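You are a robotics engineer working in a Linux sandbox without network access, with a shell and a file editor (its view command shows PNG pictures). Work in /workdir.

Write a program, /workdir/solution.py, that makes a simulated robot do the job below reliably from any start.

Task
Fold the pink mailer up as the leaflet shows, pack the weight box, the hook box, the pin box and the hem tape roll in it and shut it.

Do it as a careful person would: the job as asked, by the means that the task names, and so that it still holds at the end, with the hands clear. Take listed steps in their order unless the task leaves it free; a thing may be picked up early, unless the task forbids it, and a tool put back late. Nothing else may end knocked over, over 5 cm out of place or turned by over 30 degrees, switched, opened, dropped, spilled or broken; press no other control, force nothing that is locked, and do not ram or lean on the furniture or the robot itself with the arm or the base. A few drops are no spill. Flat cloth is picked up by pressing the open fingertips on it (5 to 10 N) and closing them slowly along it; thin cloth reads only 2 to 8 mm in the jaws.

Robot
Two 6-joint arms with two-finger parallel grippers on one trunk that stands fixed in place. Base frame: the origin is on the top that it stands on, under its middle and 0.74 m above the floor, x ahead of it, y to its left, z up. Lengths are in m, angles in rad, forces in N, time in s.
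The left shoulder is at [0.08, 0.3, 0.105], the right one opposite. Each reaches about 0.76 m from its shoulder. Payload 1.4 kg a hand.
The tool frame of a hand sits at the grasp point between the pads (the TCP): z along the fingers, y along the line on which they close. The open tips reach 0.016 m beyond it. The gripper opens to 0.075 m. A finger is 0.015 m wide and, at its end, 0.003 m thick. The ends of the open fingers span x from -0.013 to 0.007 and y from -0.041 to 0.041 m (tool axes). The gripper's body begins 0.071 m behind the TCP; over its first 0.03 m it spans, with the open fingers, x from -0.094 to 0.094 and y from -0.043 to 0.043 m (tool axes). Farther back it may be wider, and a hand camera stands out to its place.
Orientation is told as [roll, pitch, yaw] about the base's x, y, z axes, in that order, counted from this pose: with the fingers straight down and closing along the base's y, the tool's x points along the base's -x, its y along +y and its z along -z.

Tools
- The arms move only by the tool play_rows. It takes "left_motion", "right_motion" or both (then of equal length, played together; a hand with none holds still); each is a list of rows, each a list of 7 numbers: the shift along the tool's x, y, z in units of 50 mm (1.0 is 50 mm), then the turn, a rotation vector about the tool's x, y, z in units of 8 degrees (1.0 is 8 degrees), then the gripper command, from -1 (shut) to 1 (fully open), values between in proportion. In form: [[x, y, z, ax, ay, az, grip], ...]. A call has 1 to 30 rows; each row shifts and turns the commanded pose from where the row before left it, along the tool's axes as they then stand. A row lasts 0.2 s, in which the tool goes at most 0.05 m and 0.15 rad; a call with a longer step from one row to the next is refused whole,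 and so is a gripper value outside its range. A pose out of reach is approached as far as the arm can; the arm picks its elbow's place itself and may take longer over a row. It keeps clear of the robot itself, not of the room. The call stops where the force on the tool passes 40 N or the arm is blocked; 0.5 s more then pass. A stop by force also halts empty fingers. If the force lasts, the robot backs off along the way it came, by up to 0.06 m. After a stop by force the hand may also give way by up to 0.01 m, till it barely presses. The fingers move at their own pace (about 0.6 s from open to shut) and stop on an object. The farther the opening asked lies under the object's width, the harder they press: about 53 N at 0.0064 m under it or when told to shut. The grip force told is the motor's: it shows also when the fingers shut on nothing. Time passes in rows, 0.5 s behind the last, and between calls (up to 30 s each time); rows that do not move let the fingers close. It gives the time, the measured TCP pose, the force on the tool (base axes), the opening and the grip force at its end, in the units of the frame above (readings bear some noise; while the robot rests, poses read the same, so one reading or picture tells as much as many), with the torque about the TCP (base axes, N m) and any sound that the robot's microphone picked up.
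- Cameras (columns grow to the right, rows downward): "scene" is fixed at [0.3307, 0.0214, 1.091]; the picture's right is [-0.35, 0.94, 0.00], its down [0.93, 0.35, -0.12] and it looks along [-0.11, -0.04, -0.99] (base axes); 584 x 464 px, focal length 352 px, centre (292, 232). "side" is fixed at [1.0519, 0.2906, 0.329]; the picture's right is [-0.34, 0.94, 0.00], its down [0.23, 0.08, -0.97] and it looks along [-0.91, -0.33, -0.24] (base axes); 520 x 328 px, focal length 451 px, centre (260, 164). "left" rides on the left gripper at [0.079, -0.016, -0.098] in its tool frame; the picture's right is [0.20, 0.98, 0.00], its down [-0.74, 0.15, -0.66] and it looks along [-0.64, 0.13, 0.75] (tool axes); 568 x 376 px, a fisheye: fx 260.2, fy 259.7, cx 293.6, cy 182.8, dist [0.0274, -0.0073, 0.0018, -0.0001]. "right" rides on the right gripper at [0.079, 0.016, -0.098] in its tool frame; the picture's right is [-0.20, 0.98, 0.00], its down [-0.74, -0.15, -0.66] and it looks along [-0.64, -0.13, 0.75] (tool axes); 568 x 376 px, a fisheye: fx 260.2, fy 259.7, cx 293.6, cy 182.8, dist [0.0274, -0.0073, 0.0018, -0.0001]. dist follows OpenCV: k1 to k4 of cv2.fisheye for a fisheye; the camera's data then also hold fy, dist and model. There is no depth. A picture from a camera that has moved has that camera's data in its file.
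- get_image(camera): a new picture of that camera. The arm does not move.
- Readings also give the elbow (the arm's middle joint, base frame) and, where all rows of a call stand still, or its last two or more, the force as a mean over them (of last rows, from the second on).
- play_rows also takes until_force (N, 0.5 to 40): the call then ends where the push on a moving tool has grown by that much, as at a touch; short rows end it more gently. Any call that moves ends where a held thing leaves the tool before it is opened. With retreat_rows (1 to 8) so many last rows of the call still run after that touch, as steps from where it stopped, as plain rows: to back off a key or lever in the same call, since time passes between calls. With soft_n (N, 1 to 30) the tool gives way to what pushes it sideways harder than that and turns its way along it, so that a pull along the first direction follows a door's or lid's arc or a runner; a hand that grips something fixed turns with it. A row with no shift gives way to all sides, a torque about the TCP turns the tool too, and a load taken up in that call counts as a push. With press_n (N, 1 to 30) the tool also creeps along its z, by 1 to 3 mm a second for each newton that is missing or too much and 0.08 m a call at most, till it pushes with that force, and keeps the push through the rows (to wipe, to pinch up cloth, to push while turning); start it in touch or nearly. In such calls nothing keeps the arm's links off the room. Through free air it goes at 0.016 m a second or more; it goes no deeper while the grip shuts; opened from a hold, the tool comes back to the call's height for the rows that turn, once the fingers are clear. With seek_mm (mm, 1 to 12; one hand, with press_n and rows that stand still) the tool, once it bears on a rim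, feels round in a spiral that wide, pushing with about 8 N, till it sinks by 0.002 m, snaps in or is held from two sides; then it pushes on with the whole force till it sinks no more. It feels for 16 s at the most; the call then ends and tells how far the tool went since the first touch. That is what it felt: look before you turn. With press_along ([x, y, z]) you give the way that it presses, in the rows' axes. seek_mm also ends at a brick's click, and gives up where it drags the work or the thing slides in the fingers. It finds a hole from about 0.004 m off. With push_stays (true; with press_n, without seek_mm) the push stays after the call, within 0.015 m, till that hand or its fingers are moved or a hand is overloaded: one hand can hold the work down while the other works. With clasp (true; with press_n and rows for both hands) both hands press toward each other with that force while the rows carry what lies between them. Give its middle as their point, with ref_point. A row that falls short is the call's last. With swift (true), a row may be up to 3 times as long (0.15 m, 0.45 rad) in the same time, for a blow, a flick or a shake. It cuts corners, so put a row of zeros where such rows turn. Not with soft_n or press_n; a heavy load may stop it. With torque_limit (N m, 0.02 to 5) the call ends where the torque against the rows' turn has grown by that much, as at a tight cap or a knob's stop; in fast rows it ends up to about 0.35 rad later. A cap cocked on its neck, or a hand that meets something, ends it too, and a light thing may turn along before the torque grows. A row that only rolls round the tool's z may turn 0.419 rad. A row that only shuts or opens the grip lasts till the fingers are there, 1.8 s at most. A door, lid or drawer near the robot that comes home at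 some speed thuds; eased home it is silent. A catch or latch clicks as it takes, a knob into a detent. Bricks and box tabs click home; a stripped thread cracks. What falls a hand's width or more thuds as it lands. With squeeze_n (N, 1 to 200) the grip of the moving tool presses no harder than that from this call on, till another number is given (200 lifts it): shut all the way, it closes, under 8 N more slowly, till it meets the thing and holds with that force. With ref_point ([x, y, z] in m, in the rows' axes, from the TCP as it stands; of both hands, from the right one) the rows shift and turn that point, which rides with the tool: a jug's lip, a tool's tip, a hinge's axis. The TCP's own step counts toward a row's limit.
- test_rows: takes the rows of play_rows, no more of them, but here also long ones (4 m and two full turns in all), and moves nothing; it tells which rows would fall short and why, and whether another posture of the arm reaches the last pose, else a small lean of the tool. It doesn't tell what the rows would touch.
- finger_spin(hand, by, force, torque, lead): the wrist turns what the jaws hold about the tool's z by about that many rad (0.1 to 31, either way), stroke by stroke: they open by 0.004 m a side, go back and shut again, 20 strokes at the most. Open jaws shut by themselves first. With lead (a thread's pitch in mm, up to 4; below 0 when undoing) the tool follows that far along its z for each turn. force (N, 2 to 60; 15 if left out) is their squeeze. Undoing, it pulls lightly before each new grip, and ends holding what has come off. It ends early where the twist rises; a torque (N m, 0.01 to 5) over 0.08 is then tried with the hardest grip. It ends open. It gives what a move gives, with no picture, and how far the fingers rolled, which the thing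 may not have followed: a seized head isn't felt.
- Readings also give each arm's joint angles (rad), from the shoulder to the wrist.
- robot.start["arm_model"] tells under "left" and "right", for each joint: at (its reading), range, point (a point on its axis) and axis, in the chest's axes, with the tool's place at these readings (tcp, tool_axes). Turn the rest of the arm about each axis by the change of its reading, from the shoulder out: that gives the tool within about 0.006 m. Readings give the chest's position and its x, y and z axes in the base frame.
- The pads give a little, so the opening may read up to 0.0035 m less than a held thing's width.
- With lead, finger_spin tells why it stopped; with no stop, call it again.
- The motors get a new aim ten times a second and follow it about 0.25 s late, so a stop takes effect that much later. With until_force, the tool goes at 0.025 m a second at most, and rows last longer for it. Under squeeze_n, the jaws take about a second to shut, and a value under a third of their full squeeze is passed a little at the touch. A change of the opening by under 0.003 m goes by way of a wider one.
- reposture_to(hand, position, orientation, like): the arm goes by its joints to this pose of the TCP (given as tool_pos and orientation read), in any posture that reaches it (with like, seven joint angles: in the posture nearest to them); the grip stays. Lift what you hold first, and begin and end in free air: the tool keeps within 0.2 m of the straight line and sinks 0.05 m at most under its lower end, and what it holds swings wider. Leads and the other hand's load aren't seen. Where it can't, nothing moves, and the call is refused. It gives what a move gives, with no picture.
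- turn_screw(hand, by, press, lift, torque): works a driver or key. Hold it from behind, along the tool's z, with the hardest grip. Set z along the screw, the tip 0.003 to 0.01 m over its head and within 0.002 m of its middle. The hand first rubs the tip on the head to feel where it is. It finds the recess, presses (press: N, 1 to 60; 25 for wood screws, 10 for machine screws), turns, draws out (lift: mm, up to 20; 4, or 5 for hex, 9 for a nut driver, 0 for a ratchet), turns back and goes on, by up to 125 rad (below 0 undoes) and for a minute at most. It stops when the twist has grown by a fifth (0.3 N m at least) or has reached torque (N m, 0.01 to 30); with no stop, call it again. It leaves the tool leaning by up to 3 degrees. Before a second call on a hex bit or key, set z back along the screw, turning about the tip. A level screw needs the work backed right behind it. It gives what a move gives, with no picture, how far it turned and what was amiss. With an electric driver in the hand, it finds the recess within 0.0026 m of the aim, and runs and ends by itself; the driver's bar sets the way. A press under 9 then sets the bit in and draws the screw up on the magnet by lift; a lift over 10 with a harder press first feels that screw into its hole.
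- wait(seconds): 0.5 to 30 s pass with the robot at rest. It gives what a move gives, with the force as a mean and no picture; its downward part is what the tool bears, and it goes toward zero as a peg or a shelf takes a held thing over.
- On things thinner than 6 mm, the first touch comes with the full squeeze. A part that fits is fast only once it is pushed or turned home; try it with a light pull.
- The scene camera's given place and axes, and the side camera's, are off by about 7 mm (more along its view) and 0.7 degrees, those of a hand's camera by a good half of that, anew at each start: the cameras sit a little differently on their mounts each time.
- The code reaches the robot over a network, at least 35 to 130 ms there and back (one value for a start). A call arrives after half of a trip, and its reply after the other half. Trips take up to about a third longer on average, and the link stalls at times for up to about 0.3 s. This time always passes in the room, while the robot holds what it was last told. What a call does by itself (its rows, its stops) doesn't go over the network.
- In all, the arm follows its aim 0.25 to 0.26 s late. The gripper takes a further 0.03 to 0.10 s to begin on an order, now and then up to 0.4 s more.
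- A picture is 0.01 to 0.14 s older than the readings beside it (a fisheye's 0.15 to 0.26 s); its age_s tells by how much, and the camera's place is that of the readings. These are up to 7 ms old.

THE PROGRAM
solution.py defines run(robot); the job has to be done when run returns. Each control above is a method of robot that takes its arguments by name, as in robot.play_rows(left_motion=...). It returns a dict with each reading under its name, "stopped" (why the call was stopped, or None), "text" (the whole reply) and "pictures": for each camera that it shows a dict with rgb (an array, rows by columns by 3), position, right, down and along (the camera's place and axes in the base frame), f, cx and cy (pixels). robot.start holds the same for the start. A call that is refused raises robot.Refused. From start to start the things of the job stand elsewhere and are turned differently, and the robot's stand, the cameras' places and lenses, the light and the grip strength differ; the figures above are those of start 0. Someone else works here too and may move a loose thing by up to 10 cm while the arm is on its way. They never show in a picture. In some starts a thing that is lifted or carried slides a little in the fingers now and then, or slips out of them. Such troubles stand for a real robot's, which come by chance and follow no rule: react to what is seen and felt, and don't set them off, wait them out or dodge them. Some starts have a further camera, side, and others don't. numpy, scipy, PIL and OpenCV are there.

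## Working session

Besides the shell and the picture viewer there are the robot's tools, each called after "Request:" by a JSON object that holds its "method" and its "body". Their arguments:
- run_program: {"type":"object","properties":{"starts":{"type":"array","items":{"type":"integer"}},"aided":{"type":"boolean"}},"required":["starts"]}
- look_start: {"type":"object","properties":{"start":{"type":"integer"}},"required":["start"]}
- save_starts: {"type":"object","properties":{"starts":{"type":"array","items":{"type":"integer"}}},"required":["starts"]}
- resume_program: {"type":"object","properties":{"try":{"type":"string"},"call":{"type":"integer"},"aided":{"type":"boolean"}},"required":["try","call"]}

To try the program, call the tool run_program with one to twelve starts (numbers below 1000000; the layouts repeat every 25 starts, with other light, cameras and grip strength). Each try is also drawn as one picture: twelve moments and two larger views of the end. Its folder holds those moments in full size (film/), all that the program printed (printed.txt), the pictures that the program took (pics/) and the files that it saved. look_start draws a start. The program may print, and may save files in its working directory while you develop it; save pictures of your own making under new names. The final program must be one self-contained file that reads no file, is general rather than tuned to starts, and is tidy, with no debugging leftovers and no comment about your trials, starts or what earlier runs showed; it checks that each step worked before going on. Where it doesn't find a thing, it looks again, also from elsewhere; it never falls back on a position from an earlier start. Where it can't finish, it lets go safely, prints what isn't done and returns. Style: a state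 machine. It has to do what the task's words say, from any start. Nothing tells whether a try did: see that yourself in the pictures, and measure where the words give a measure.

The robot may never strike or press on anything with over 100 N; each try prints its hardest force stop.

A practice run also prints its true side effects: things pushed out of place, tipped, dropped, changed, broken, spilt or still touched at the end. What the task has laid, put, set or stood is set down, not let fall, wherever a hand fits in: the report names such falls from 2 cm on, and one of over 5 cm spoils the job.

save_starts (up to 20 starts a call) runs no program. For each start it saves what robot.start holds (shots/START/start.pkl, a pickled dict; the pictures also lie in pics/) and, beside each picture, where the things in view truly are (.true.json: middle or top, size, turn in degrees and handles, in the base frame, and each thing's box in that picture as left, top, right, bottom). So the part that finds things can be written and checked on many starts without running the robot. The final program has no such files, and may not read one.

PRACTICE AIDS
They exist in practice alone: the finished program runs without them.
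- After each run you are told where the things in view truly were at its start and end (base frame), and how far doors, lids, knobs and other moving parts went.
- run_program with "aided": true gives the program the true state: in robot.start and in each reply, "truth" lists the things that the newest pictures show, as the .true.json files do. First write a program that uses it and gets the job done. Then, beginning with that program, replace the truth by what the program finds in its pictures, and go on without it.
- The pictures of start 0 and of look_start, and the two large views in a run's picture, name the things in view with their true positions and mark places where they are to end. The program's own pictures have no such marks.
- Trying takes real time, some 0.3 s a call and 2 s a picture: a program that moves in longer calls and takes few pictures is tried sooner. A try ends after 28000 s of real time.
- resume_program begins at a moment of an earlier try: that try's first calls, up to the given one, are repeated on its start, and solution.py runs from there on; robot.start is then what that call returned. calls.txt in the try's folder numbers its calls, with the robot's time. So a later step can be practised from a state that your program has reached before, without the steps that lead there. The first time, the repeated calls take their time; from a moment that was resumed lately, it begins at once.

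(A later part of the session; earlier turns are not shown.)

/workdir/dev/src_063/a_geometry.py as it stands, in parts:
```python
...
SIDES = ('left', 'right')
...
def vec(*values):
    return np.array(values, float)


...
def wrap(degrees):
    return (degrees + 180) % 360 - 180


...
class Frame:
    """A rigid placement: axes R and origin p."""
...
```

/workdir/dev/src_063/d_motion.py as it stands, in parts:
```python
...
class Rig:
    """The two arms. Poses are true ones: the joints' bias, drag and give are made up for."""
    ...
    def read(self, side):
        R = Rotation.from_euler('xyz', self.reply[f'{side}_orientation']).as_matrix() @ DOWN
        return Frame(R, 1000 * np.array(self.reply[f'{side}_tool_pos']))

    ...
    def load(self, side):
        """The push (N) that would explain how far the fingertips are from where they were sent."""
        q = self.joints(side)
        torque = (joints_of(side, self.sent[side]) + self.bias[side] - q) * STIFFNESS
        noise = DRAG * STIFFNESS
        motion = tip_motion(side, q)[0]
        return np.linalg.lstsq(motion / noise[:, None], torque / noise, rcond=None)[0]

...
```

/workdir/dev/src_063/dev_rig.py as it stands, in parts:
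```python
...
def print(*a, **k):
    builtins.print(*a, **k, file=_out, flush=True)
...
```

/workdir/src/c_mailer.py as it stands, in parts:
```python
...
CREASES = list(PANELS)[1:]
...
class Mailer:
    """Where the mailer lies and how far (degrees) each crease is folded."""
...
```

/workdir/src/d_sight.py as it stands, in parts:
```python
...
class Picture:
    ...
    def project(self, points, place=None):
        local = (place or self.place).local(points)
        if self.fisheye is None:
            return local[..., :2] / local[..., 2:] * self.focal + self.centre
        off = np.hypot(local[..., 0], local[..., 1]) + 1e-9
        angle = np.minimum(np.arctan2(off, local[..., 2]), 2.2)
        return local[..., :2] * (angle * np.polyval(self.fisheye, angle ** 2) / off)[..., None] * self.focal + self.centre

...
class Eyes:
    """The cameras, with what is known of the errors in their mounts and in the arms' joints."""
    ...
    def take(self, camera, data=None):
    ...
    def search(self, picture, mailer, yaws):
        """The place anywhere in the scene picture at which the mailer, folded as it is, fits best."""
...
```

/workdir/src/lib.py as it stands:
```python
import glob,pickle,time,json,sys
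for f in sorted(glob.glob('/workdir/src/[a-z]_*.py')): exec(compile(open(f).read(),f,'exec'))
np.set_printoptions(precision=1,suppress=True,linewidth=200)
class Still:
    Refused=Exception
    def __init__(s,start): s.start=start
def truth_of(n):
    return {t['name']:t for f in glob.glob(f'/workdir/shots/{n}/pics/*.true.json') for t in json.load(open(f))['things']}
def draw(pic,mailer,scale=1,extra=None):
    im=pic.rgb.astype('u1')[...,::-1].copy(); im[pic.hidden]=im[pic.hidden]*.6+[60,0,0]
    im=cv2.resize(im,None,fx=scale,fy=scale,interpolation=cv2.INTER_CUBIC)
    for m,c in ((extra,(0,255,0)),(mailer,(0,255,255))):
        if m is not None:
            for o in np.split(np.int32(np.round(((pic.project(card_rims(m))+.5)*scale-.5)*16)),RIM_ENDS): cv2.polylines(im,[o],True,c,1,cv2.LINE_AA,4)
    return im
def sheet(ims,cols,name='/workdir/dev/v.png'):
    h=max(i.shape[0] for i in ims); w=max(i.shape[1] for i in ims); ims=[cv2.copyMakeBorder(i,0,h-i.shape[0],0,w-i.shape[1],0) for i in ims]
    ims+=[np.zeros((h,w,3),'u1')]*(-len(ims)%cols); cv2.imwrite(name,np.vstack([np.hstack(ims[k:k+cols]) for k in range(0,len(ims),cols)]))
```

```bash
cd /workdir/src; cat g_job.py
```

```text
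# ---------------------------------------------------------------- the job

REST_POSE = {side: Frame(lean(0, 10, 180), (330, -MIRROR[side] * 300, 150)) for side in SIDES}
REGRIP = 60.0
DWELL = 8.0


class Job:
    def __init__(self, rig, edge, tray, mailer):
        self.rig, self.edge, self.tray, self.mailer = rig, edge, tray, mailer
        self.hold = None

    @property
    def shape(self):
        return self.mailer.moved(Frame())

    @property
    def room(self):
        return [(self.edge, vec(-2000, 0, -100), vec(2000, 2000, 0)), self.tray] + FEET

    def go(self, side, pose, gap=0.0):
        self.rig.travel(side, pose, gap, self.room + self.mailer.blocks())

    def park(self, side):
        if np.linalg.norm(self.rig.told[side].pose.p - REST_POSE[side].p) > 5:
            self.go(side, REST_POSE[side], self.rig.told[side].gap)

    def withdraw(self, side, distance=40.0):
        told = self.rig.told[side]
        self.rig.move(side, [Aim(told.pose, told.gap), Aim(backed(side, told.pose, distance), told.gap, 20)])

    def stroke(self, stages, alike=False):
        """The way through the stages from where the mailer lies, clear of the other arm as it stands."""
        stroke = Stroke(stages, self.mailer.frame, self.room, self.rig.balls(OTHER[stages[0].side]), alike)
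        print('   stroke', stroke.side, round(stroke.cost), stroke.note)
        return stroke

    def press(self, side, aim):
        """Set the shut fingertips down and bear on the card."""
        self.go(side, Frame(p=EZ * 21) @ aim.pose)
        down = Frame(p=-EZ * 8) @ aim.pose
        self.rig.move(side, [Aim(down, 0, SLOW), Aim(down, 0, SLOW, aim.push[2] * EZ)])

    # ---- where to work

    def crowding(self, shape, centres, yaw):
        """How badly the mailer would fit at each centre: clear of the tray and the robot, and safe on the table."""
        turned = Frame.flat(0, 0, yaw)
        points = turned(shape.rim_points()) + centres[:, None]
        raised = points[:, points[0, :, 2] > 6]
        robot = np.minimum(np.linalg.norm(raised[..., :2], axis=-1).min(1) - POST_RADIUS, block_gaps(raised, 0, FEET))
        tray = block_gaps(points, 0, [self.tray])
        inside = np.minimum(*(self.edge.local(centres + turned(point))[:, 1] for point in (vec(0, -20, 0), BALANCE)))
        return shortfall(robot, 28, 3) + shortfall(tray, 14, 2.5) + shortfall(inside, 42, 3)

    def station(self, usual, stages, holding, alike=False):
        """The place, near the usual one, where both hands have most room; and the strokes of worker and holder there."""
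        here, shape, places = self.mailer.frame, self.shape, []
        grid = np.mgrid[-80:81:20, -100:101:20, 0:1].reshape(3, -1).T + vec(*usual[:2], 0)
        for yaw in usual[2] + np.arange(-45, 46, 15):
            away = ((grid[:, :2] - usual[:2]) ** 2).sum(1) / 30 ** 2 + ((yaw - usual[2]) / 12) ** 2
            places += [(8 + cost, Frame.flat(*centre[:2], yaw)) for cost, centre in zip(self.crowding(shape, grid, yaw) + away, grid)]
        places = [(self.crowding(shape, here.p[None], here.yaw)[0] / 2, here)] + sorted(places, key=lambda place: place[0])[:60]
        best, tried = (np.inf,), 0
        for prior, frame in places:
            if best[0] < prior + 18:
                break
            tried += 1
            try:
                work = Stroke(stages, frame, self.room, None, alike)
                if prior + work.cost < best[0]:
                    hold = Stroke([holding], frame, self.room, work.balls())
                    best = min(best, (prior + work.cost + hold.cost, frame, work, hold), key=lambda choice: choice[0])
            except Trouble:
                continue
        if best[0] > 400:
            raise Trouble('there is no room for the hands')
        print('   station', tried, round(best[0]), best[1].p[:2], round(best[1].yaw % 360), 'work', round(best[2].cost), 'hold', round(best[3].cost))
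        return best[1:]

    def way_to(self, goal):
        """Places through which the mailer can slide and turn to a goal."""
        start = self.mailer.frame
        if goal is start:
            return [start]
        sweep = (goal.yaw - start.yaw + 120) % 360 - 120
        count = int(max(abs(sweep) / 15, np.linalg.norm(goal.p - start.p) / 40)) + 2
        yaws = start.yaw + np.linspace(0, sweep, count)[1:-1]
        grid = np.mgrid[-140:141:10, -140:141:10, 0:1].reshape(3, -1).T + goal.p
        grid = grid[self.edge.local(grid)[:, 1] > 40]
        costs = [self.crowding(self.shape, grid, yaw) + ((grid - goal.p) ** 2).sum(1) / 120 ** 2 for yaw in yaws]
        chain, cost = cheapest_chain([start.p[None]] + [grid] * len(yaws) + [goal.p[None]], [np.zeros(1)] + costs + [np.zeros(1)], 1 / 25)
        print('   way', round(cost))
        return [start] + [Frame.flat(*grid[k, :2], yaw) for k, yaw in zip(chain[1:], yaws)] + [goal]

    # ---- holding and carrying

    def take_hold(self, side, grip):
        """Pinch a panel and bring it to the grip's slope."""
        pose = grip.found(self.mailer)
        self.go(side, backed(side, pose, 48), 40)
        self.rig.move(side, [Aim(pose, 40, 12)])
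        closing = [Aim(pose, gap) for gap in (20, 10, 0, 0)]
        if 'ear' not in grip.panel:
            closing.append(Aim(self.mailer.frame @ grip.pose, 0, 6))
            self.mailer = self.mailer.folded(grip.angles)
        self.rig.move(side, closing)
        print('   gap', self.rig.gap(side))
        self.hold = (side, grip)
        self.look('gripped')

    def carry(self, frames):
        side = self.hold[0]
        held = self.mailer.frame.inverse() @ self.rig.told[side].pose
        raised = [Aim(Frame(p=EZ * 2) @ frame @ held, 0, 18) for frame in frames]
        self.rig.move(side, raised + [Aim(frames[-1] @ held, 0)])
        self.mailer = self.mailer.moved(frames[-1])

    def let_go(self):
        if self.hold:
            (side, _), self.hold = self.hold, None
            pose = self.rig.told[side].pose
            self.rig.move(side, [Aim(pose, 0)] + [Aim(pose, 40)] * 3 + [Aim(backed(side, pose, 50), 40, 20)])
            self.look('let go')

    def legs(self, grips, frames, last_side, others):
        """Holds and the stretches of the way that they carry, with few changes of grip.

        The last hold may be asked to be a given hand's, and to keep clear of the other arm's postures.
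        """
        holds = [(side, grip) for side in SIDES for grip in grips]
        stages = [gripping(side, grips, self.shape) for side in SIDES]
        costs = [np.hstack([stage.rate(frame, self.room)[1] for stage in stages]) for frame in frames]
        ahead = np.hstack([stage.rate(frames[-1], self.room, others)[1] + (0 if last_side in (stage.side, None) else np.inf)
                           for stage in stages])
        choices = []
        for cost in costs[::-1]:
            best = (ahead + cost).argmin()
            changed = REGRIP + ahead[best] + cost[best]
            choices.insert(0, (best, changed < ahead))
            ahead = cost + np.minimum(changed, ahead)
        now, legs = holds.index(self.hold) if self.hold in holds else None, []
        for frame, (best, change) in zip(frames, choices):
            if legs:
                legs[-1][1].append(frame)
            if now is None or change[now]:
                now = best
            if not legs or legs[-1][0] != holds[now]:
                legs.append((holds[now], [frame]))
        print('   legs', np.round(ahead.min()), [(s, describe(g.pose.R), g.pose(TIP).round().tolist(), len(f)) for (s, g), f in legs])
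        return legs

    def bring(self, grips, goal, last_side=None, others=None):
        """Slide and turn the mailer to a goal, and keep hold of it."""
        for hold, stretch in self.legs(grips, self.way_to(goal), last_side, others):
            if hold != self.hold:
                self.let_go()
                self.park(OTHER[hold[0]])
                self.take_hold(*hold)
            if len(stretch) > 1:
                self.park(OTHER[hold[0]])
                self.carry(stretch)
                self.look('carried')

    # ---- the folds

    def drag_to_edge(self):
        """Slide the blank till the front wall juts out over the table's edge."""
        here, base = self.edge.local(self.mailer.frame.p), self.edge.local(BASE['right'])
        goal = self.edge(vec(max(here[0], base[0] + 207), HALF_WIDTH + 16, 0))
        for attempt in range(4):
            frame = self.mailer.frame
            shift = frame.local(goal)
            if np.linalg.norm(shift) < 9:
                return
            points = BALANCE + unit(shift) * 60 + EZ * CARD + np.outer((0, 1), shift)
            push = unit(shift) * 10 * FRICTION - EZ * 7
            first, last = self.stroke([pressing('left', point, self.shape.blocks(), push) for point in points]).aims
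            self.press('left', first)
            way, gone = frame.R @ unit(shift), 0.0
            while (goal - self.mailer.frame.p) @ way > 4 and self.mailer.frame.local(first.pose(TIP) + way * gone)[1] > -58:
                gone += min(40, 1.3 * (goal - self.mailer.frame.p) @ way + 3)
                R = between(first.pose, last.pose, min(1, gone / np.linalg.norm(shift))).R
                self.rig.move('left', [Aim(self.rig.told['left'].pose, 0, push=first.push),
                                       Aim(at_tip(R, first.pose(TIP) + way * gone - EZ * 8), 0, 6, first.push)])
                self.look('dragging', self.mailer.moved(Frame(p=way * 30) @ self.mailer.frame))
            self.rig.move('left', [Aim(self.rig.told['left'].pose, 0, push=-EZ * 3)])
            self.withdraw('left', 30)
            self.look('dragged')

    def fold_wall(self, wall):
        """The left hand pins the floor while the right hand pushes the wall over, then presses it down to set it."""
        stages, holding = wall_stages(self.shape, wall)
        self.park('right')
        work = Stroke(stages, self.mailer.frame, self.room)
        hold = Stroke([holding], self.mailer.frame, self.room, work.balls(slice(4, -3)))
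        print('   press', round(hold.cost), hold.note)
        self.press('left', hold.aims[0])
        aims = self.stroke(stages).aims
        self.go('right', aims[0].pose)
        self.run('right', aims[1:-3])
        self.rig.rest(DWELL)
        self.look('held')
        self.run('right', aims[-3:])
        self.mailer = self.mailer.folded({wall: 75, 'lid': -28} if wall == 'back wall' else
                                         {wall: 88, 'left front ear': -28, 'right front ear': -28})
        self.withdraw('left', 70)
        self.park('right')

    def raise_back_wall(self):
        goal, *_ = self.station(vec(215, -75, 230), *wall_stages(self.shape, 'back wall'))
        self.bring(FRONT_GRIPS + STEEP_GRIPS, goal)
        self.let_go()
        self.fold_wall('back wall')

    def fold_ear(self, ear, usual):
        side = ear.split()[0]
        goal, work, _ = self.station(usual, ear_stages(self.shape, ear), gripping(OTHER[side], FRONT_GRIPS, self.shape))
        self.bring(FRONT_GRIPS, goal, OTHER[side], work.balls())
        aims = self.stroke(ear_stages(self.shape, ear)).aims
        self.go(side, aims[0].pose)
        self.run(side, aims[1:-2])
        self.rig.rest(2)
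        self.run(side, aims[-2:])
        self.mailer = self.mailer.folded({ear: 80})
        self.look('ear')

    def fold_flap(self, side, usual):
        holder = OTHER[side]
        first = self.mailer.angles[f'{holder} inner wall'] < 80
        grips = EAR_GRIPS[holder] if first else END_GRIPS[holder]
        shape = self.shape.folded(grips[0].angles)
        goal, work, _ = self.station(usual, flap_stages(shape, side, first), gripping(holder, grips, shape))
        if first and goal is not self.mailer.frame:
            self.bring(FRONT_GRIPS, goal)
            goal = self.mailer.frame
        self.bring(grips, goal, holder, work.balls())
        mailer, panel = self.mailer, self.hold[1].panel
        aims = self.stroke(flap_stages(self.shape, side, first)).aims
        held = mailer.panel_frames()[panel].inverse() @ self.rig.told[holder].pose

        def holding(roll, back):
            """The holder rolls the box, leans the back wall to lift its ear over the flap, and stands it straight."""
            pose = mailer.folded({'back wall': back}).moved(mailer.frame @ rolled(side, roll)).panel_frames()[panel] @ held
            return Aim(pose, 0, STEADY, -EZ * (PIN if back > 90 else 4 if back < 80 else back - 87))

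        self.rig.move(holder, [holding(0, 91)])
        self.look('straight')
        self.rig.move(holder, [holding(*FLAP_STAGES[0][:2])])
        self.go(side, aims[0].pose)
        for (roll, back, *_), aim in zip(FLAP_STAGES[1:], aims[1:]):
            hold = holding(roll, back)
            self.together({side: aim, holder: hold})
        for gap in (28, 18, 10, 6):
            self.together({side: Aim(aims[-1].pose, gap, SLOW, -EZ * 1), holder: hold})
        astride = self.rig.pose(side)
        for gap in (9, 12, 24):
            self.together({side: Aim(astride, gap, SLOW), holder: hold})
        top = Frame(p=EZ * (WALL_HEIGHT + 2 - astride(TIP)[2]) - END[side] * 2 * mailer.frame.R[:, 0]) @ astride
        self.together({side: Aim(Frame(p=EZ * 16) @ top, 24), holder: hold})
        self.together({side: Aim(Frame(p=EZ * 16) @ top, 5), holder: hold})
        self.together({side: Aim(top, 5, SLOW), holder: hold})
        for force in (6, 12):
            self.together({side: Aim(Frame(p=-EZ * 5) @ top, 5, SLOW, -EZ * force), holder: hold})
        self.withdraw(side, 40)
        self.mailer = self.mailer.folded(dict.fromkeys(end_parts(side), 90))
        self.look('flap')

    def together(self, aims):
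        self.rig.play(self.rig.paired_rows(aims), True)

    def run(self, side, aims):
        self.rig.move(side, aims)

    # ---- packing

    def pack(self, name, side='left'):
        notion, frame = NOTIONS[name], self.notions[name]
        self.let_go()
        self.park(OTHER[side])
        grips, others = notion.grips(), self.rig.balls(OTHER[side])
        loose = [NOTIONS[other].block(place) for other, place in self.notions.items() if other != name]
        bare = [block for block in self.room if block is not self.tray]
        wide = min(FULL_GAP, notion.width + 24)
        placing = sum(hand_stage(side, [place @ grip for grip in grips], self.shape.blocks(), notion.width)
                      .rate(self.mailer.frame, self.room, others)[1] for place in notion.way_in())
        turns = [frame @ Frame.flat(0, 0, yaw) for yaw in range(0, 360, 20 if notion.round else 180)]
        picking = [hand_stage(side, [turned @ grip for grip in grips], loose + self.mailer.blocks(), wide)
                   .rate(Frame(), bare, others)[1] for turned in turns]
        costs = np.array(picking) + placing + [(grip.R[2, 0] * 4) ** 2 for grip in grips]
        if costs.min() > 400:
            raise Trouble(f'the {name} is out of reach')
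        which, grip = np.unravel_index(costs.argmin(), costs.shape)
        print('   pack', name, costs.min().round(), np.round(placing).tolist())
        grip, pose = grips[grip], turns[which] @ grips[grip]
        print('   ', describe(pose.R), describe(self.mailer.frame.R @ grip.R))
        self.go(side, backed(side, pose, 45), wide)
        self.rig.move(side, [Aim(pose, wide, 8)] + [Aim(pose, notion.width - 10)] * 4)
        self.look(f'gap {self.rig.gap(side):.1f}')
        above, down = [self.mailer.frame @ place @ grip for place in notion.way_in()]
        shut = self.rig.told[side].gap
        self.rig.move(side, [Aim(backed(side, pose, 70), shut, 15)])
        self.rig.travel(side, above, shut, self.room + self.mailer.blocks(), 40)
        self.look(f'gap {self.rig.gap(side):.1f} load {self.rig.load(side)}')
        self.run(side, [Aim(Frame(p=EZ * 10) @ down, shut, 12), Aim(down, shut, SLOW)])
        self.rig.move(side, [Aim(down, notion.width + 6)] * 3 + [Aim(above, notion.width + 6, 14)])
        self.look('packed')

    def make_room(self, side='left'):
        first, *rest = self.stroke(sweep_stages(side, self.shape), True).aims
        self.go(side, first.pose, first.gap)
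        self.run(side, rest)
        self.look('packed')

    # ---- shutting

    def move_to_finish(self):
        shape = self.shape.folded(dict.fromkeys(WINGS, 88))
        goal, *_ = self.station(vec(265, 0, 272), tuck_stages(shape, 'right'), gripping('left', END_GRIPS['left'], shape), True)
        self.bring(END_GRIPS['left'], goal, 'left')

    def fold_wing(self, side):
        holder = OTHER[side]
        self.let_go()
        self.park(side)
        shape = self.shape.folded(TUCK_GRIPS[holder][0].angles)
        work = Stroke(wing_stages(shape, side), self.mailer.frame, self.room)
        finding = hand_stage(holder, [grip.found(self.shape) for grip in TUCK_GRIPS[holder]], [], 20.0)
        hold = Stroke([finding, gripping(holder, TUCK_GRIPS[holder], shape)], self.mailer.frame, self.room, work.balls(), True)
        print('   hold', round(hold.cost), hold.note)
        self.take_hold(holder, TUCK_GRIPS[holder][hold.chain[0]])
        held = self.rig.told[holder].pose
        self.rig.move(holder, [Aim(held, 0, push=-EZ * 7)])
        self.look('pressed')
        aims = self.stroke(wing_stages(self.shape, side)).aims
        self.go(side, aims[0].pose)
        stages = [{side: aim, holder: Aim(held, 0, push=-aim.push / 2 - EZ * 7)} for aim in aims]
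        self.rig.follow(stages[1:-3], holder, 4)
        self.rig.rest(4)
        for stage in stages[-3:]:
            self.together(stage)
        self.mailer = self.mailer.folded({f'{side} lid wing': 88})
        self.look('wing')

    def crease_tuck(self, side):
        self.let_go()
        self.park(OTHER[side])
        aims = self.stroke(tuck_stages(self.shape, side), True).aims
        first = self.shape.folded(dict(zip(('lid', 'tuck flap'), TUCK_STOPS[0]))).moved(self.mailer.frame)
        shift = (self.mailer.panel_frames()['tuck flap'] @ first.panel_frames()['tuck flap'].inverse())(aims[0].pose(TIP))
        pose = at_tip(aims[0].pose.R, shift)
        self.go(side, backed(side, pose, 48), 40)
        self.rig.move(side, [Aim(pose, 40, 12)] + [Aim(pose, gap) for gap in (20, 10, 0, 0)])
        self.look(f'gap {self.rig.gap(side):.1f}')
        self.run(side, [Aim(aim.pose, 0, 8, aim.push) for aim in aims[:-2]])
        last = aims[-3].pose
        self.rig.move(side, [Aim(last, 0)] + [Aim(last, 26)] * 3 + aims[-2:])
        self.mailer = self.mailer.folded({'lid': 12, 'tuck flap': 52})
        self.look('creased')

    def shut(self, side):
        """One hand leads the tuck flap in and presses the lid home; the other keeps the box from sliding away."""
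        holder, count = OTHER[side], len(TUCKING) + len(HOMING)
        work = self.stroke(shut_stages(self.shape, side), True)
        first, *aims = work.aims
        self.go(side, first.pose, first.gap)
        self.run(side, aims[:-count])
        self.mailer = self.mailer.folded(dict(zip(('lid', 'tuck flap'), LOWERING[-1])))
        self.look('lowered')
        hold = Stroke(backstop_stages(self.shape, holder), self.mailer.frame, self.room, work.balls(slice(-count - 1, None)))
        print('   backstop', round(hold.cost), hold.note)
        near, behind = hold.aims
        self.go(holder, near.pose)
        self.run(holder, [Aim(behind.pose, 0, 6)])
        stages = [{side: Aim(aim.pose, aim.gap, 5, aim.push), holder: Aim(behind.pose, 0, 5, -aim.push * [0.7, 0.7, 0])}
                  for aim in aims[-count:]]
        self.rig.follow(stages[:-2])
        for stage in stages[-2:]:
            self.together(stage)
        self.rig.rest(DWELL)
        self.together({side: Aim(Frame(p=EZ * 30) @ aims[-1].pose, aims[-1].gap), holder: near})
        self.mailer = self.mailer.folded({'lid': 90, 'tuck flap': 90})
        self.look('shut')
```

```bash
cd /workdir/src; cat dev_rig.py dev_job.py fake.py mk.sh o.sh x4.py x5.py ang.py
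```

```text
import pickle, builtins, time
_out = open('out.txt', 'w')
def print(*a, **k):
    builtins.print(*a, **k, file=_out, flush=True)
np.set_printoptions(precision=1, suppress=True, linewidth=200)
LOG = []; STATE = None
SHORT = {n: ''.join(w[0] for w in n.split()) if n != 'lid' else 'lid' for n in CREASES}
class Spy:
    """Wraps the robot: logs every call and keeps the newest truth."""
    def __init__(self, robot):
        self.robot, self.start, self.Refused = robot, robot.start, robot.Refused
        self.job = None; self.n = 0; self.angles = dict.fromkeys(CREASES, 0.0); self.things = {}; self.fresh = set(); self.last = robot.start
        
        if STATE: self.angles.update(STATE['angles']); self.things.update(STATE['things']); self.n=STATE['n']
        self.take(robot.start); LOG.append(dict(n=0, name='start', r=robot.start))
    def take(self, r):
        self.fresh = set()
        for t in r.get('truth') or []:
            self.things[t['name']] = t
            if t['name'].startswith('pink') and 'now' in t: self.angles[t['name'][12:]] = t['now']; self.fresh.add(t['name'][12:])
    def __getattr__(self, name):
        def call(**kw):
            r = getattr(self.robot, name)(**kw); self.n += 1; self.take(r)
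            if 'left_tool_pos' in r: self.last = r
            LOG.append(dict(n=self.n, name=name, kw=kw, r=r, last=self.last, angles=dict(self.angles), fresh=set(self.fresh), state=self.state()))
            odd = [k + ': ' + str(r[k])[:150] for k in r if not (k.startswith(('left_', 'right_', 'chest')) or 'joints allow' in k or k in ('text', 't', 'truth', 'pictures', 'stopped', 'stops so far', 'arm_model', 'taken'))]
            if r.get('stopped') or odd: print('   !', self.n, r.get('stopped'), odd)
            return r
        return call
    def state(self):
        if not self.job: return None
        g=self.job.rig; f=lambda F:(F.R.tolist(),F.p.tolist())
        return dict(sent={s:f(g.sent[s]) for s in SIDES},told={s:(f(a.pose),float(a.gap),a.push.tolist()) for s,a in g.told.items()},slack={s:g.slack[s].tolist() for s in SIDES},
            angles={k:float(v) for k,v in self.angles.items()},things={k:v for k,v in self.things.items() if k in ('pink mailer','notions order tray') or k.endswith((' box','roll'))},hold=self.job.hold and (self.job.hold[0],all_grips().index(self.job.hold[1])))
    def mailer(self):
        t = self.things['pink mailer']
        return Mailer(Frame.flat(t['centre'][0] * 1e3, t['centre'][1] * 1e3, t['yaw']), self.angles)
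    def tell(self, tag=''):
        t = self.things.get('pink mailer')
        if t: print(f'  [{self.n} t={self.last["t"]:.0f}] {tag}', [round(v * 1e3) for v in t['centre']], t['yaw'], 'tilt', t['tilt'], ' '.join(f'{SHORT[k]}={v:.0f}' for k, v in self.angles.items() if abs(v) > 1.5 and k in self.fresh))
BIASES={(402,228):([-3.1,.3,1.8,.1,-1.7,2.],[-1,.3,.8,-1.3,-1.4,1.1]),(529,265):([-1.4,.65,1.05,.35,-.85,1.45],[-.45,-1.7,3.2,-3.7,1.6,-1.9]),
  (121,525):([.1,1,-.8,.7,1.6,-1.2],[-1,.1,0,-.8,-1.1,-.9])}
BIAS={s:np.zeros(6) for s in SIDES}
def aided_job(spy):
    t=spy.things['notions order tray']; key=tuple(round(v*1e3) for v in t['centre'][:2]); rig=Rig(spy)
    key=next((k for k in BIASES if np.hypot(k[0]-key[0],k[1]-key[1])<8),key); print('bias',key in BIASES)
    if key in BIASES: BIAS.update(right=np.radians(BIASES[key][0]),left=np.radians(BIASES[key][1]))
    rig.bias=BIAS
    for s in SIDES: rig.take_over(s,rig.told[s].gap)
    if STATE and STATE.get('sent'):
        for s in SIDES:
            rig.sent[s]=Frame(*STATE['sent'][s]); p,g,push=STATE['told'][s]; rig.told[s]=Aim(Frame(*p),g,push=push); rig.slack[s]=np.array(STATE['slack'][s])
    tray=(Frame.flat(*key,t['yaw']),vec(-103,-80,0),vec(103,80,26))
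    edge=Frame.flat(318,90,90) if key[1]>500 else Frame.flat(225,-225,45) if key!=(324,191) else Frame.flat(260,-260,45)
    return rig,edge,tray
def run(robot):
    spy = Spy(robot)
    try:
        main(spy)
    finally:
        pickle.dump(LOG, open('log.pkl', 'wb'))
def all_grips(): return FRONT_GRIPS+STEEP_GRIPS+sum(EAR_GRIPS.values(),[])+sum(END_GRIPS.values(),[])+sum(TUCK_GRIPS.values(),[])
def dev_job(spy):
    rig,edge,tray=aided_job(spy); job=Job(rig,edge,tray,spy.mailer())
    def look(tag='',guess=None):
        if job.fake: job.mailer=guess or job.mailer
        else: spy.tell(tag); job.mailer=spy.mailer()
        job.notions={n:Frame(about(EZ,t['yaw']),vec(*t['centre'][:2],t['foot_top_z'][0])*1e3) for n,t in spy.things.items() if n in NOTIONS}
        if tag in('packed','shut') and not job.fake: print('    ',[(n[:4],job.mailer.frame.local(f.p).round().tolist(),round(wrap(f.yaw-job.mailer.frame.yaw)),spy.things[n]['tilt']) for n,f in job.notions.items()])
    def run(side,aims):
        for k,a in enumerate(aims):
            rig.move(side,[a])
            if not job.fake: spy.tell(f'{k} err {job.mailer.frame.R.T@(rig.pose(side)(TIP)-a.pose(TIP))} load {job.mailer.frame.R.T@rig.load(side)} |{np.linalg.norm(a.push):.1f}|')
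    def together(aims):
        rig.play(rig.paired_rows(aims),True); side=next(iter(aims)); a=aims[side]; R=job.mailer.frame.R.T
        job.fake or spy.tell(f'err {R@(rig.pose(side)(TIP)-a.pose(TIP))} load {R@rig.load(side)} ff {R@a.push} gap {a.gap:.0f}/{rig.gap(side):.1f}')
    job.together=together
    def watch(lags,extra):
        R=job.mailer.frame.R.T
        job.fake or spy.tell(' '.join(f'{s[0]} lag {R@l} x {R@extra[s]} ff {R@(rig.told[s].push-extra[s])}' for s,l in lags.items()))
    rig.watch=watch
    old_follow=rig.follow
    def follow(stages,*a,**k):
        if job.fake:
            for aims in stages: rig.play(rig.paired_rows(aims))
        else: old_follow(stages,*a,**k)
    rig.follow=follow
    if STATE and STATE.get('hold'): job.hold=(STATE['hold'][0],all_grips()[STATE['hold'][1]])
    spy.job=job; job.slow=run; job.look=look; job.fake=isinstance(spy.robot,globals().get('Fake',int))
    if job.fake: spy.robot.job=job
    return job
"""Kinematic stand-in for the robot, to dry-run solution.py offline."""
import pickle,sys,numpy as np
exec(open('/workdir/solution.py').read())
import sys; _out=sys.stdout
class Fake:
    class Refused(Exception): pass
    def __init__(self,start):
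        self.start=start; self.r=dict(start); rig=Rig(self); self.T={s:rig.read(s) for s in SIDES}; self.r['stopped']=None
    def put(self,s,T,gap):
        q,room=solve_joints(s,T.R,T.p); q=q[0]; m=MIRROR[s]
        if room[0]<-2e-2: print('   FAKE: out of reach',s,np.round(q,2).tolist())
        self.T[s]=T; self.r[s+'_tool_pos']=list(T.p/1e3); self.r[s+'_orientation']=list(Rotation.from_matrix(T.R@DOWN).as_euler('xyz'))
        self.r[s+'_joint angles']=[m*q[0],q[1],0,q[2],q[3],m*q[4]+np.pi/2,m*q[5]]; self.r[s+'_finger_gap']=gap/1e3
    def play_rows(self,left_motion=None,right_motion=None,**kw):
        n=len(left_motion or right_motion); worst=1e9; low=1e9
        for k in range(n):
            for s,m in (('left',left_motion),('right',right_motion)):
                if m:
                    r=np.array(m[k]); assert np.linalg.norm(r[:3])<=1 and np.linalg.norm(r[3:6])*np.radians(8)<=.15
                    self.put(s,self.T[s]@Frame(turn(r[3:6]*np.radians(8)),r[:3]*50),(r[6]+1)*37.5)
            rig=Rig.__new__(Rig); rig.reply=self.r; rig.bias=BIAS; b={s:arm_balls(s,rig.joints(s),rig.gap(s)) for s in SIDES}
            worst=min(worst,robot_gaps(b['left'],b['right'])[0],robot_gaps(b['right'])[0])
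            low=min(low,*[block_gaps(b[s][:,FINGER_COUNT:HAND_COUNT],RADII[FINGER_COUNT:HAND_COUNT],self.job.room)[0] for s in SIDES])
        if worst<14 or low<6: print('   FAKE: robot gap %.0f, table gap %.0f'%(worst,low))
        self.r['t']+=n*.2+.6; self.r=dict(self.r); return self.r
    def wait(self,seconds): self.r['t']+=seconds; return self.r
    def get_image(self,camera): return dict(pictures={camera:self.start['pictures'].get(camera)},truth=self.r.get('truth'))
def load_start(arg):
    import json,glob
    if ':' in arg:
        d,n=arg.split(':'); L=pickle.load(open(glob.glob(f'/workdir/runs/{d}*/log.pkl')[0],'rb')); e=[e for e in L if e['n']==int(n)][0]
        return {**L[0]['r'],**e['last'],'pictures':L[0]['r']['pictures']}
    s=pickle.load(open(f'/workdir/shots/{arg}/start.pkl','rb')); s['truth']=sum([json.load(open(f))['things'] for f in glob.glob(f'/workdir/shots/{arg}/pics/*.true.json')],[]); return s
if __name__=='__main__':
    for a in sys.argv[1:]:
        f=Fake(load_start(a)); t=time.time()
        try: main(Spy(f))
        except Trouble as e: print('TROUBLE',e,[x.name for x in __import__('traceback').extract_tb(e.__traceback__)][2:])
        print(a,'robot time',round(f.r['t']),'cpu',round(time.time()-t,1))
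#!/bin/bash
# mk.sh xN.py [RUN CALL]
cd /workdir/src; cat [a-z]_*.py dev_rig.py dev_job.py $1 > ../solution.py
[ -n "$2" ] && python3 - $2 $3 >> ../solution.py <<'EOP'
import sys,pickle,glob
L=pickle.load(open(glob.glob(f'../runs/{sys.argv[1]}*/log.pkl')[0],'rb')); e=[e for e in L if e['n']==int(sys.argv[2])][0]
st=e.get('state') or dict(angles=e['angles'],things={t['name']:t for t in L[0]['r']['truth'] if t['name']=='notions order tray'})
print('STATE =',repr({**st,'n':e['n']}))
EOP
python3 -m py_compile ../solution.py
#!/bin/bash
# print out.txt of the newest n runs, compactly
for d in $(ls -d /workdir/runs/* | sort -V | tail -${1:-1}); do echo $d; cat $d/out.txt | sed -E 's/ +/ /g; s/\[ /[/g; s/ \]/]/g; s/ t=[0-9]+\]/]/; s/ tilt 0//; s/([0-9])\.[0-9]?([] ])/\1\2/g' | cut -c1-${2:-230}; done
def main(spy):
    job=dev_job(spy); job.look()
    if job.fake:
        h=job.edge.local(job.mailer.frame.p); job.mailer.frame.p=job.edge(vec(max(h[0],job.edge.local(BASE['right'])[0]+207),80,0))
    job.drag_to_edge()
    job.fold_wall('front wall'); job.look('front')
    job.raise_back_wall(); job.look('back')
    job.fold_ear('right front ear',vec(240,-55,275))
    job.fold_ear('right back ear',vec(230,-55,270))
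    job.fold_ear('left front ear',vec(250,-75,270))
    job.fold_ear('left back ear',vec(250,-75,270))
    job.fold_flap('left',vec(250,-85,270))
    job.fold_flap('right',vec(230,10,285))
def main(spy):
    job=dev_job(spy); job.look(); job.run=job.slow
    job.fold_wing('right'); job.fold_wing('left')
    job.crease_tuck('right'); job.shut('right');
    job.park('right'); job.park('left'); job.rig.rest(20); job.look('shut')
"""ang.py RUN a b: angles and tips (mailer frame) per call"""
import sys,pickle,glob,numpy as np
for f in ('a_geometry','b_arm','c_mailer'): exec(open(f+'.py').read())
np.set_printoptions(precision=0,suppress=True,linewidth=200)
L=pickle.load(open(glob.glob(f'../runs/{sys.argv[1]}*/log.pkl')[0],'rb'))
SH=lambda n: ''.join(w[0] for w in n.split()) if n!='lid' else 'lid'
for e in L:
    if int(sys.argv[2])<=e['n']<=int(sys.argv[3]) and 'kw' in e:
        st=e['state']; m=st['things']['pink mailer']; F=Frame.flat(m['centre'][0]*1e3,m['centre'][1]*1e3,m['yaw'])
        print(e['n'],{k[0]:len(v) if isinstance(v,list) else v for k,v in e['kw'].items()},F.p[:2],round(F.yaw),*[f"{s[0]}{F.local(Frame(*st['told'][s][0])(TIP))}" for s in SIDES],' '.join(f"{SH(k)}={e['angles'][k]:.0f}" for k in e['fresh'] if abs(e['angles'][k])>2))
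```

View /workdir/dev/cal_024_start11.png

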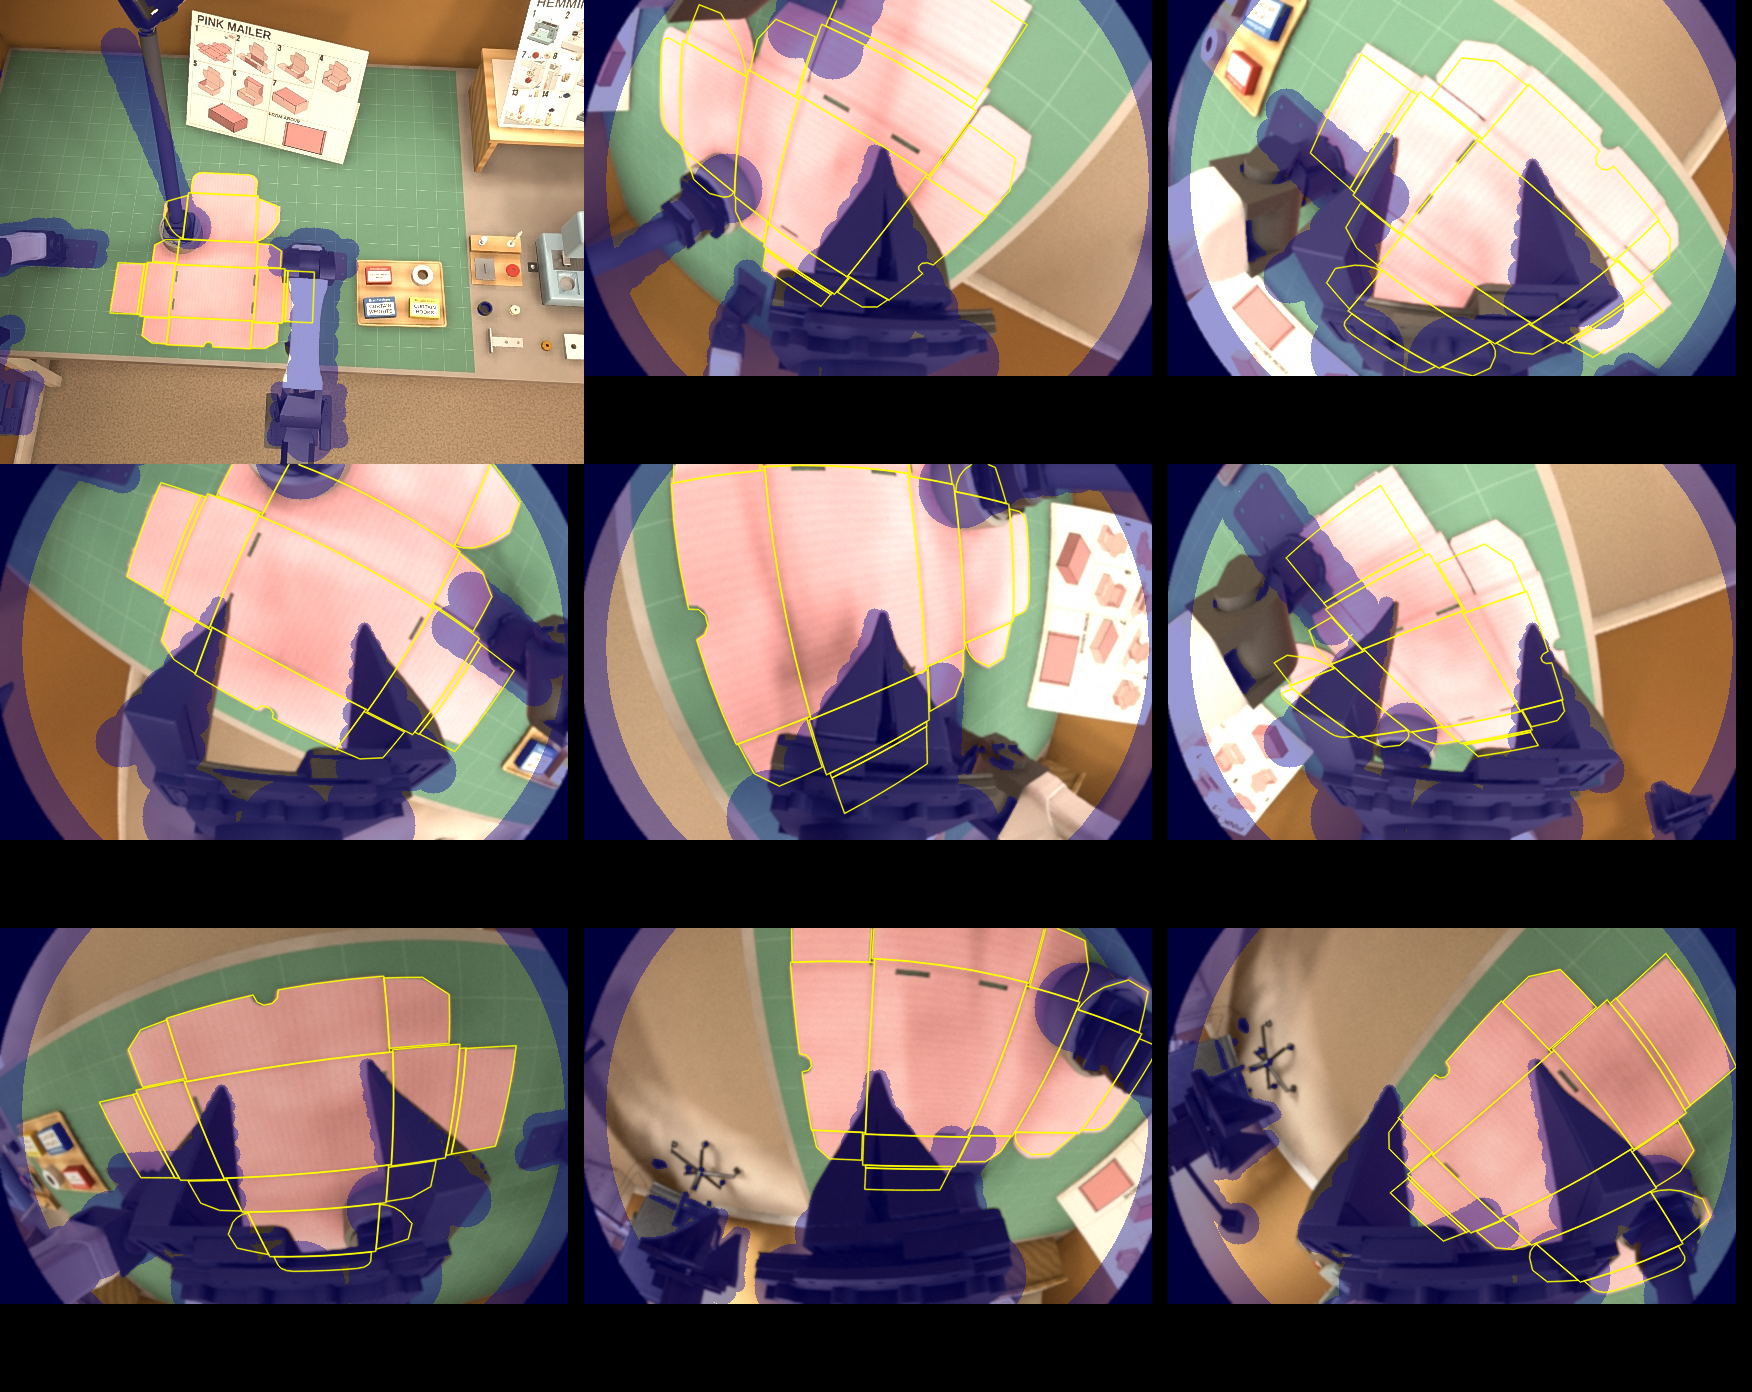

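```bash
cd /workdir/src; OMP_NUM_THREADS=1 python3 t2.py; cat x2.py x3.py
```

```text
024_start0 19 blank err [-1.4  3.2 -1. ] t 1.7 scene [ -1.   -3.6 -10.8] [-0.1 -0.5 -0.7]
    left [ 0.1  3.5 -2. ] [ 0.2  0.  -0.1] [-1.4  0.2  0.6 -0.8 -1.8  1.3]
    right [-3.3  4.2  3.9] [-0.1 -0.3 -0. ] [-2.7  0.1  1.4  0.3 -2.   3.4]
    [(63, 0.29), (112, 0.47), (67, 0.67), (71, 0.46), (100, 0.55), (93, 0.41), (64, 0.53), (86, 0.44), (119, 0.51), (99, 0.46), (79, 0.56), (81, 0.59), (95, 0.75), (121, 0.65), (92, 0.65), (84, 0.6), (62, 0.93), (72, 0.55), (79, 0.43)]
024_start0 11 blank err [-2.1  3.2 -0.9] t 2.6 scene [ -1.4  -3.5 -10.9] [-0.1 -0.5 -0.6]
    left [-0.2  3.5 -1.3] [ 0.2  0.  -0.1] [-1.5 -0.1  0.6 -0.7 -1.9  1.2]
    right [-2.8  4.6  4.9] [-0.3 -0.5 -0.1] [-2.4  0.   1.4  0.2 -2.   3.7]
024_start6 19 blank err [ 0.7 -3.1 -1.1] t 1.6 scene [-0.8 -2.5  0.4] [-0.1  0.1 -0.7]
    left [ 1.7 -2.7 -3.2] [-0.4 -0.   0.1] [-0.4  1.  -0.4 -0.   0.5  1.8]
    right [-4.7 -1.2  4.1] [-0.3 -0.6  0. ] [-0.9 -0.9  2.6 -1.3  0.7  0.6]
    [(74, 0.37), (66, 0.33), (72, 0.35), (54, 0.33), (69, 0.45), (52, 0.42), (68, 0.4), (77, 0.48), (90, 0.28), (63, 0.58), (66, 0.34), (73, 0.72), (50, 0.51), (80, 0.38), (85, 0.42), (77, 0.39), (85, 0.64), (72, 0.51), (86, 0.51)]
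024_start6 11 blank err [ 5.5 -2.  -0.4] t 2.5 scene [ 0.6 -2.   1. ] [-0.  -0.1 -0.2]
    left [ 1.1 -2.  -1.3] [-0.1 -0.1  0.1] [ 0.5  1.4 -1.3  0.8  0.3  1.7]
    right [-4.7 -2.1  5.1] [-0.4 -0.4  0. ] [-1.   0.2  0.6 -0.4  1.1 -0. ]
024_start11 19 blank err [-1.  -5.7  0. ] t 1.6 scene [-1.4  1.2 -1.9] [0.6 0.7 0.3]
    left [18.4  2.1 -0.3] [ 0.2 -1.3 -0.1] [ 0.8  0.1  1.2 -2.6 -0.3  0.8]
    right [-4.2 -1.3  1.5] [ 0.2 -0.2 -0. ] [ 0.1  0.7  0.4  0.1  1.7 -1.1]
    [(69, 0.47), (30, 0.78), (47, 0.91), (0, None), (26, 0.97), (68, 0.61), (12, 0.72), (46, 0.4), (17, 1.06), (10, 1.17), (99, 0.46), (95, 0.6), (62, 0.66), (66, 0.52), (104, 0.63), (89, 0.52), (107, 0.53), (66, 0.45), (95, 0.53)]
024_start11 11 blank err [ 0.7 -1.8 -0.4] t 2.6 scene [-0.3  2.  -1. ] [ 0.6  0.6 -0. ]
    left [ 1.1 -1.4  1.5] [ 0.3 -0.1 -0. ] [-1.8  0.1 -1.6  0.5 -2.  -1.7]
    right [-5.3 -2.2  2.2] [-0.1 -0.   0. ] [-0.   1.1 -0.1  0.1  1.6 -1. ]
020_start4 27 blank err [ 1.7 -6.1 -2. ] t 2.6 scene [ -2.8  -2.5 -11.2] [-0.5 -0.  -1.2]
    left [-5.4  1.8 -2.9] [-0.5  0.  -0.1] [-1.2 -1.5  2.7 -4.   1.4 -1.2]
    right [-4.4 -3.6  0. ] [ 0.1 -0.3  0.1] [-2.3  0.3  2.2 -0.1 -0.9  2.4]
    [(78, 0.49), (81, 0.4), (87, 0.45), (76, 0.59), (76, 0.62), (91, 0.48), (87, 0.85), (102, 0.82), (75, 0.58), (100, 0.75), (117, 0.62), (75, 0.56), (111, 0.7), (117, 0.59), (111, 0.63), (71, 0.47), (90, 0.54), (107, 0.6), (98, 0.69), (113, 0.76), (75, 0.56), (114, 0.68), (83, 0.54), (98, 0.72), (98, 0.7), (88, 0.55), (80, 0.31)]
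020_start4 11 blank err [-1.1 -6.5 -1.5] t 3.6 scene [ -3.6  -2.4 -11.6] [-0.5  0.  -0.9]
    left [-2.4  3.9  2.4] [-0.1 -0.2 -0.1] [-1.1 -1.2  1.4 -2.7  1.8 -1. ]
    right [-4.8 -3.   1. ] [-0.1 -0.4  0.1] [-2.1  0.2  2.1  0.1 -0.7  2.3]
020_start29 27 blank err [ 0.6 -6.3 -1.8] t 2.6 scene [ 4.3 -3.8  1.2] [-0.3 -0.1 -1.5]
    left [-3.  -1.1 -2. ] [-0.8  0.3  0. ] [-1.2 -1.4  2.9 -4.1  1.4 -1.1]
    right [-2.8 -4.3 -1.9] [0.5 0.1 0.2] [-2.3  0.   2.5 -0.3 -1.   2. ]
    [(86, 0.47), (80, 0.43), (99, 0.44), (78, 0.73), (78, 0.35), (93, 0.38), (93, 0.58), (102, 0.77), (79, 0.26), (105, 0.63), (123, 0.51), (88, 0.52), (112, 0.6), (109, 0.59), (110, 0.6), (76, 0.45), (90, 0.52), (108, 0.58), (97, 0.65), (111, 0.54), (79, 0.57), (111, 0.71), (90, 0.52), (104, 0.67), (101, 0.78), (95, 0.57), (94, 0.36)]
020_start29 11 blank err [-3.3 -5.3 -1. ] t 3.5 scene [ 3.  -3.3  0.9] [-0.2 -0.  -0.8]
    left [-0.5  0.8  1.1] [-0.4  0.  -0.1] [-1.1 -1.5  2.4 -3.3  1.7 -1.5]
    right [-3.5 -3.8 -0. ] [ 0.3 -0.1  0.1] [-1.8  0.1  2.   0.3 -0.8  1.7]
def tip_pose(F,point,heading,tilt,camera,ytool=0):
    R=F.R@lean(heading,tilt,camera); return Frame(R,F(point)-R@(TIP+EY*ytool))
def main(spy):
    rig=Rig(spy); rig.bias=BIAS; M=spy.mailer(); F=M.frame
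    def tell(tag,s='right',yt=0): spy.tell(tag); print('        tip',F.local(rig.pose(s)(TIP+EY*yt)),'cmd',F.local(rig.told(s)(TIP+EY*yt)),'F',rig.force(s)@F.R)
    blocks=[(Frame(),vec(380,120,0),vec(700,450,30))]+M.blocks()
    X=-30
    H=lambda z:tip_pose(F,(X,35,z),-90,25,0)
    rig.travel('left',H(25),0,blocks); tell('above','left'); rig.move('left',[(H(-17),0,4)]); tell('hold','left')
    R=F.R@lean(90,10,180); yt=-37.5*np.sign((R@EY)@F.R[:,1])
    S=lambda y,z:tip_pose(F,(X,y,z),90,10,180,yt)
    rig.travel('right',S(-145,25),75,blocks); tell('above',yt=yt); rig.move('right',[(S(-145,-18),75,4)]); tell('down',yt=yt); z0=F.local(rig.pose('right')(TIP+EY*yt))[2]
    rig.move('right',[(S(-142,z0-4),75,4),(S(-125,z0-4),75,4)]); tell('push',yt=yt); rig.move('right',[(S(-110,z0-3),75,4)]); tell('push',yt=yt)
    for a in (8,16,24,32,42,55):
        r=64.5-14; rig.move('right',[(S(-64-r*cosd(a),z0+5+64.5*sind(a)*.9),75,4)]); tell(f'a{a}',yt=yt)
    spy.get_image(camera='side')
    rig.move('right',[(S(-145,45),75,8)]); tell('off',yt=yt)
def tip_pose(F,point,heading,tilt,camera,ytool=0):
    R=F.R@lean(heading,tilt,camera); return Frame(R,F(point)-R@(TIP+EY*ytool))
def main(spy):
    rig=Rig(spy); rig.bias=BIAS; M=spy.mailer(); F=M.frame
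    def tell(tag,s='right',yt=0): spy.tell(tag); print('        tip',F.local(rig.pose(s)(TIP+EY*yt)),'cmd',F.local(rig.told(s)(TIP+EY*yt)),'F',rig.force(s)@F.R)
    blocks=[(Frame(),vec(380,120,0),vec(700,450,30))]+M.blocks()
    X=-30
    H=lambda z:tip_pose(F,(X,35+(z<0)*5,z),-90,25,0)
    rig.travel('left',H(25),0,blocks); rig.move('left',[(H(-20),0,4)]); tell('hold','left')
    for tilt,pre,step in ((7,18,12),(7,28,12),(12,28,12),(5,35,20)):
        F=spy.mailer().frame
        R=F.R@lean(90,tilt,180); yt=-37.5*np.sign((R@EY)@F.R[:,1])
        S=lambda y,z:tip_pose(F,(X,y,z),90,tilt,180,yt)
        rig.travel('right',S(-142,18),75,blocks); rig.move('right',[(S(-142,-18),75,4)]); z0=F.local(rig.pose('right')(TIP+EY*yt))[2]
        rig.move('right',[(S(-139,z0-4),75,4),(S(-128.5+pre,z0-3),75,5)]); tell(f'push {tilt} {pre} {step}',yt=yt)
        r=64.5-pre
        rig.move('right',[(S(-64-r*cosd(a),z0+8+r*sind(a)),75,step) for a in (20,45)]); tell('up',yt=yt)
        rig.rest(2); tell('rest',yt=yt)
        rig.move('right',[(S(-150,45),75,15)]); tell('off',yt=yt)
        if spy.angles['front wall']>4: break
```

```bash
cd /workdir/src; cat > t3.py <<'E'
exec(open('lib.py').read())
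ims=[]; errs=[]
for n in range(25):
    s=pickle.load(open(f'../shots/{n}/start.pkl','rb')); rig=Rig(Still(s)); eyes=Eyes(rig)
    p=eyes.take('scene',s['pictures']['scene']); m=eyes.search(p,Mailer(Frame()),range(0,360,8)); p.wobble=p.wobble*0+1e-4; m,d=eyes.fit([p],m,np.r_[12,12,5,[0]*len(CREASES)])
    t=truth_of(n)['pink mailer']; errs.append(np.r_[m.frame.p[:2]-np.array(t['centre'][:2])*1e3,wrap(m.frame.yaw-t['yaw'])])
    if n<6:
      for c in SIDES:
        q=eyes.take(c,s['pictures'][c]); T=rig.read(c)
        for y in (-39,39):
            u,v=q.project(T(vec(6,y,16))); im=cv2.getRectSubPix(q.rgb.astype('u1')[...,::-1].copy(),(41,41),(u,v)); im=cv2.resize(im,None,fx=4,fy=4,interpolation=cv2.INTER_CUBIC); cv2.circle(im,(82,82),2,(0,0,255),-1); ims.append(im)
print(np.array(errs).T, np.std(errs,0),np.mean(errs,0)); sheet(ims,8)
E
OMP_NUM_THREADS=1 python3 t3.py
```

```text
[[ -9.4   1.    7.   19.7   0.9  -5.1   3.6   4.9  -3.4 -21.3   7.9  16.5  -1.7 -16.9  16.8   4.9   1.6  -7.6  -8.7  -8.2   4.1  18.3   3.3 -10.2   4. ]
 [  6.8  -7.   -5.4   3.9   3.2  -5.1  -0.6  -6.3 -17.1  -8.7  -0.4 -20.3  -5.8 -10.9   2.7  -6.5   2.4 -14.7  -0.7   2.5   4.3   3.4 -26.6  -4.2   7.2]
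 [ -0.    0.2   1.1   1.3  -0.2  -0.6  -0.1   0.3  -0.3  -0.4   0.2  -0.6  -0.8  -0.    0.5   0.2  -0.   -0.3  -0.   -0.1   0.    0.3  -0.3   0.2   0.1]] [10.3  8.5  0.5] [ 0.9 -4.1  0. ]
```

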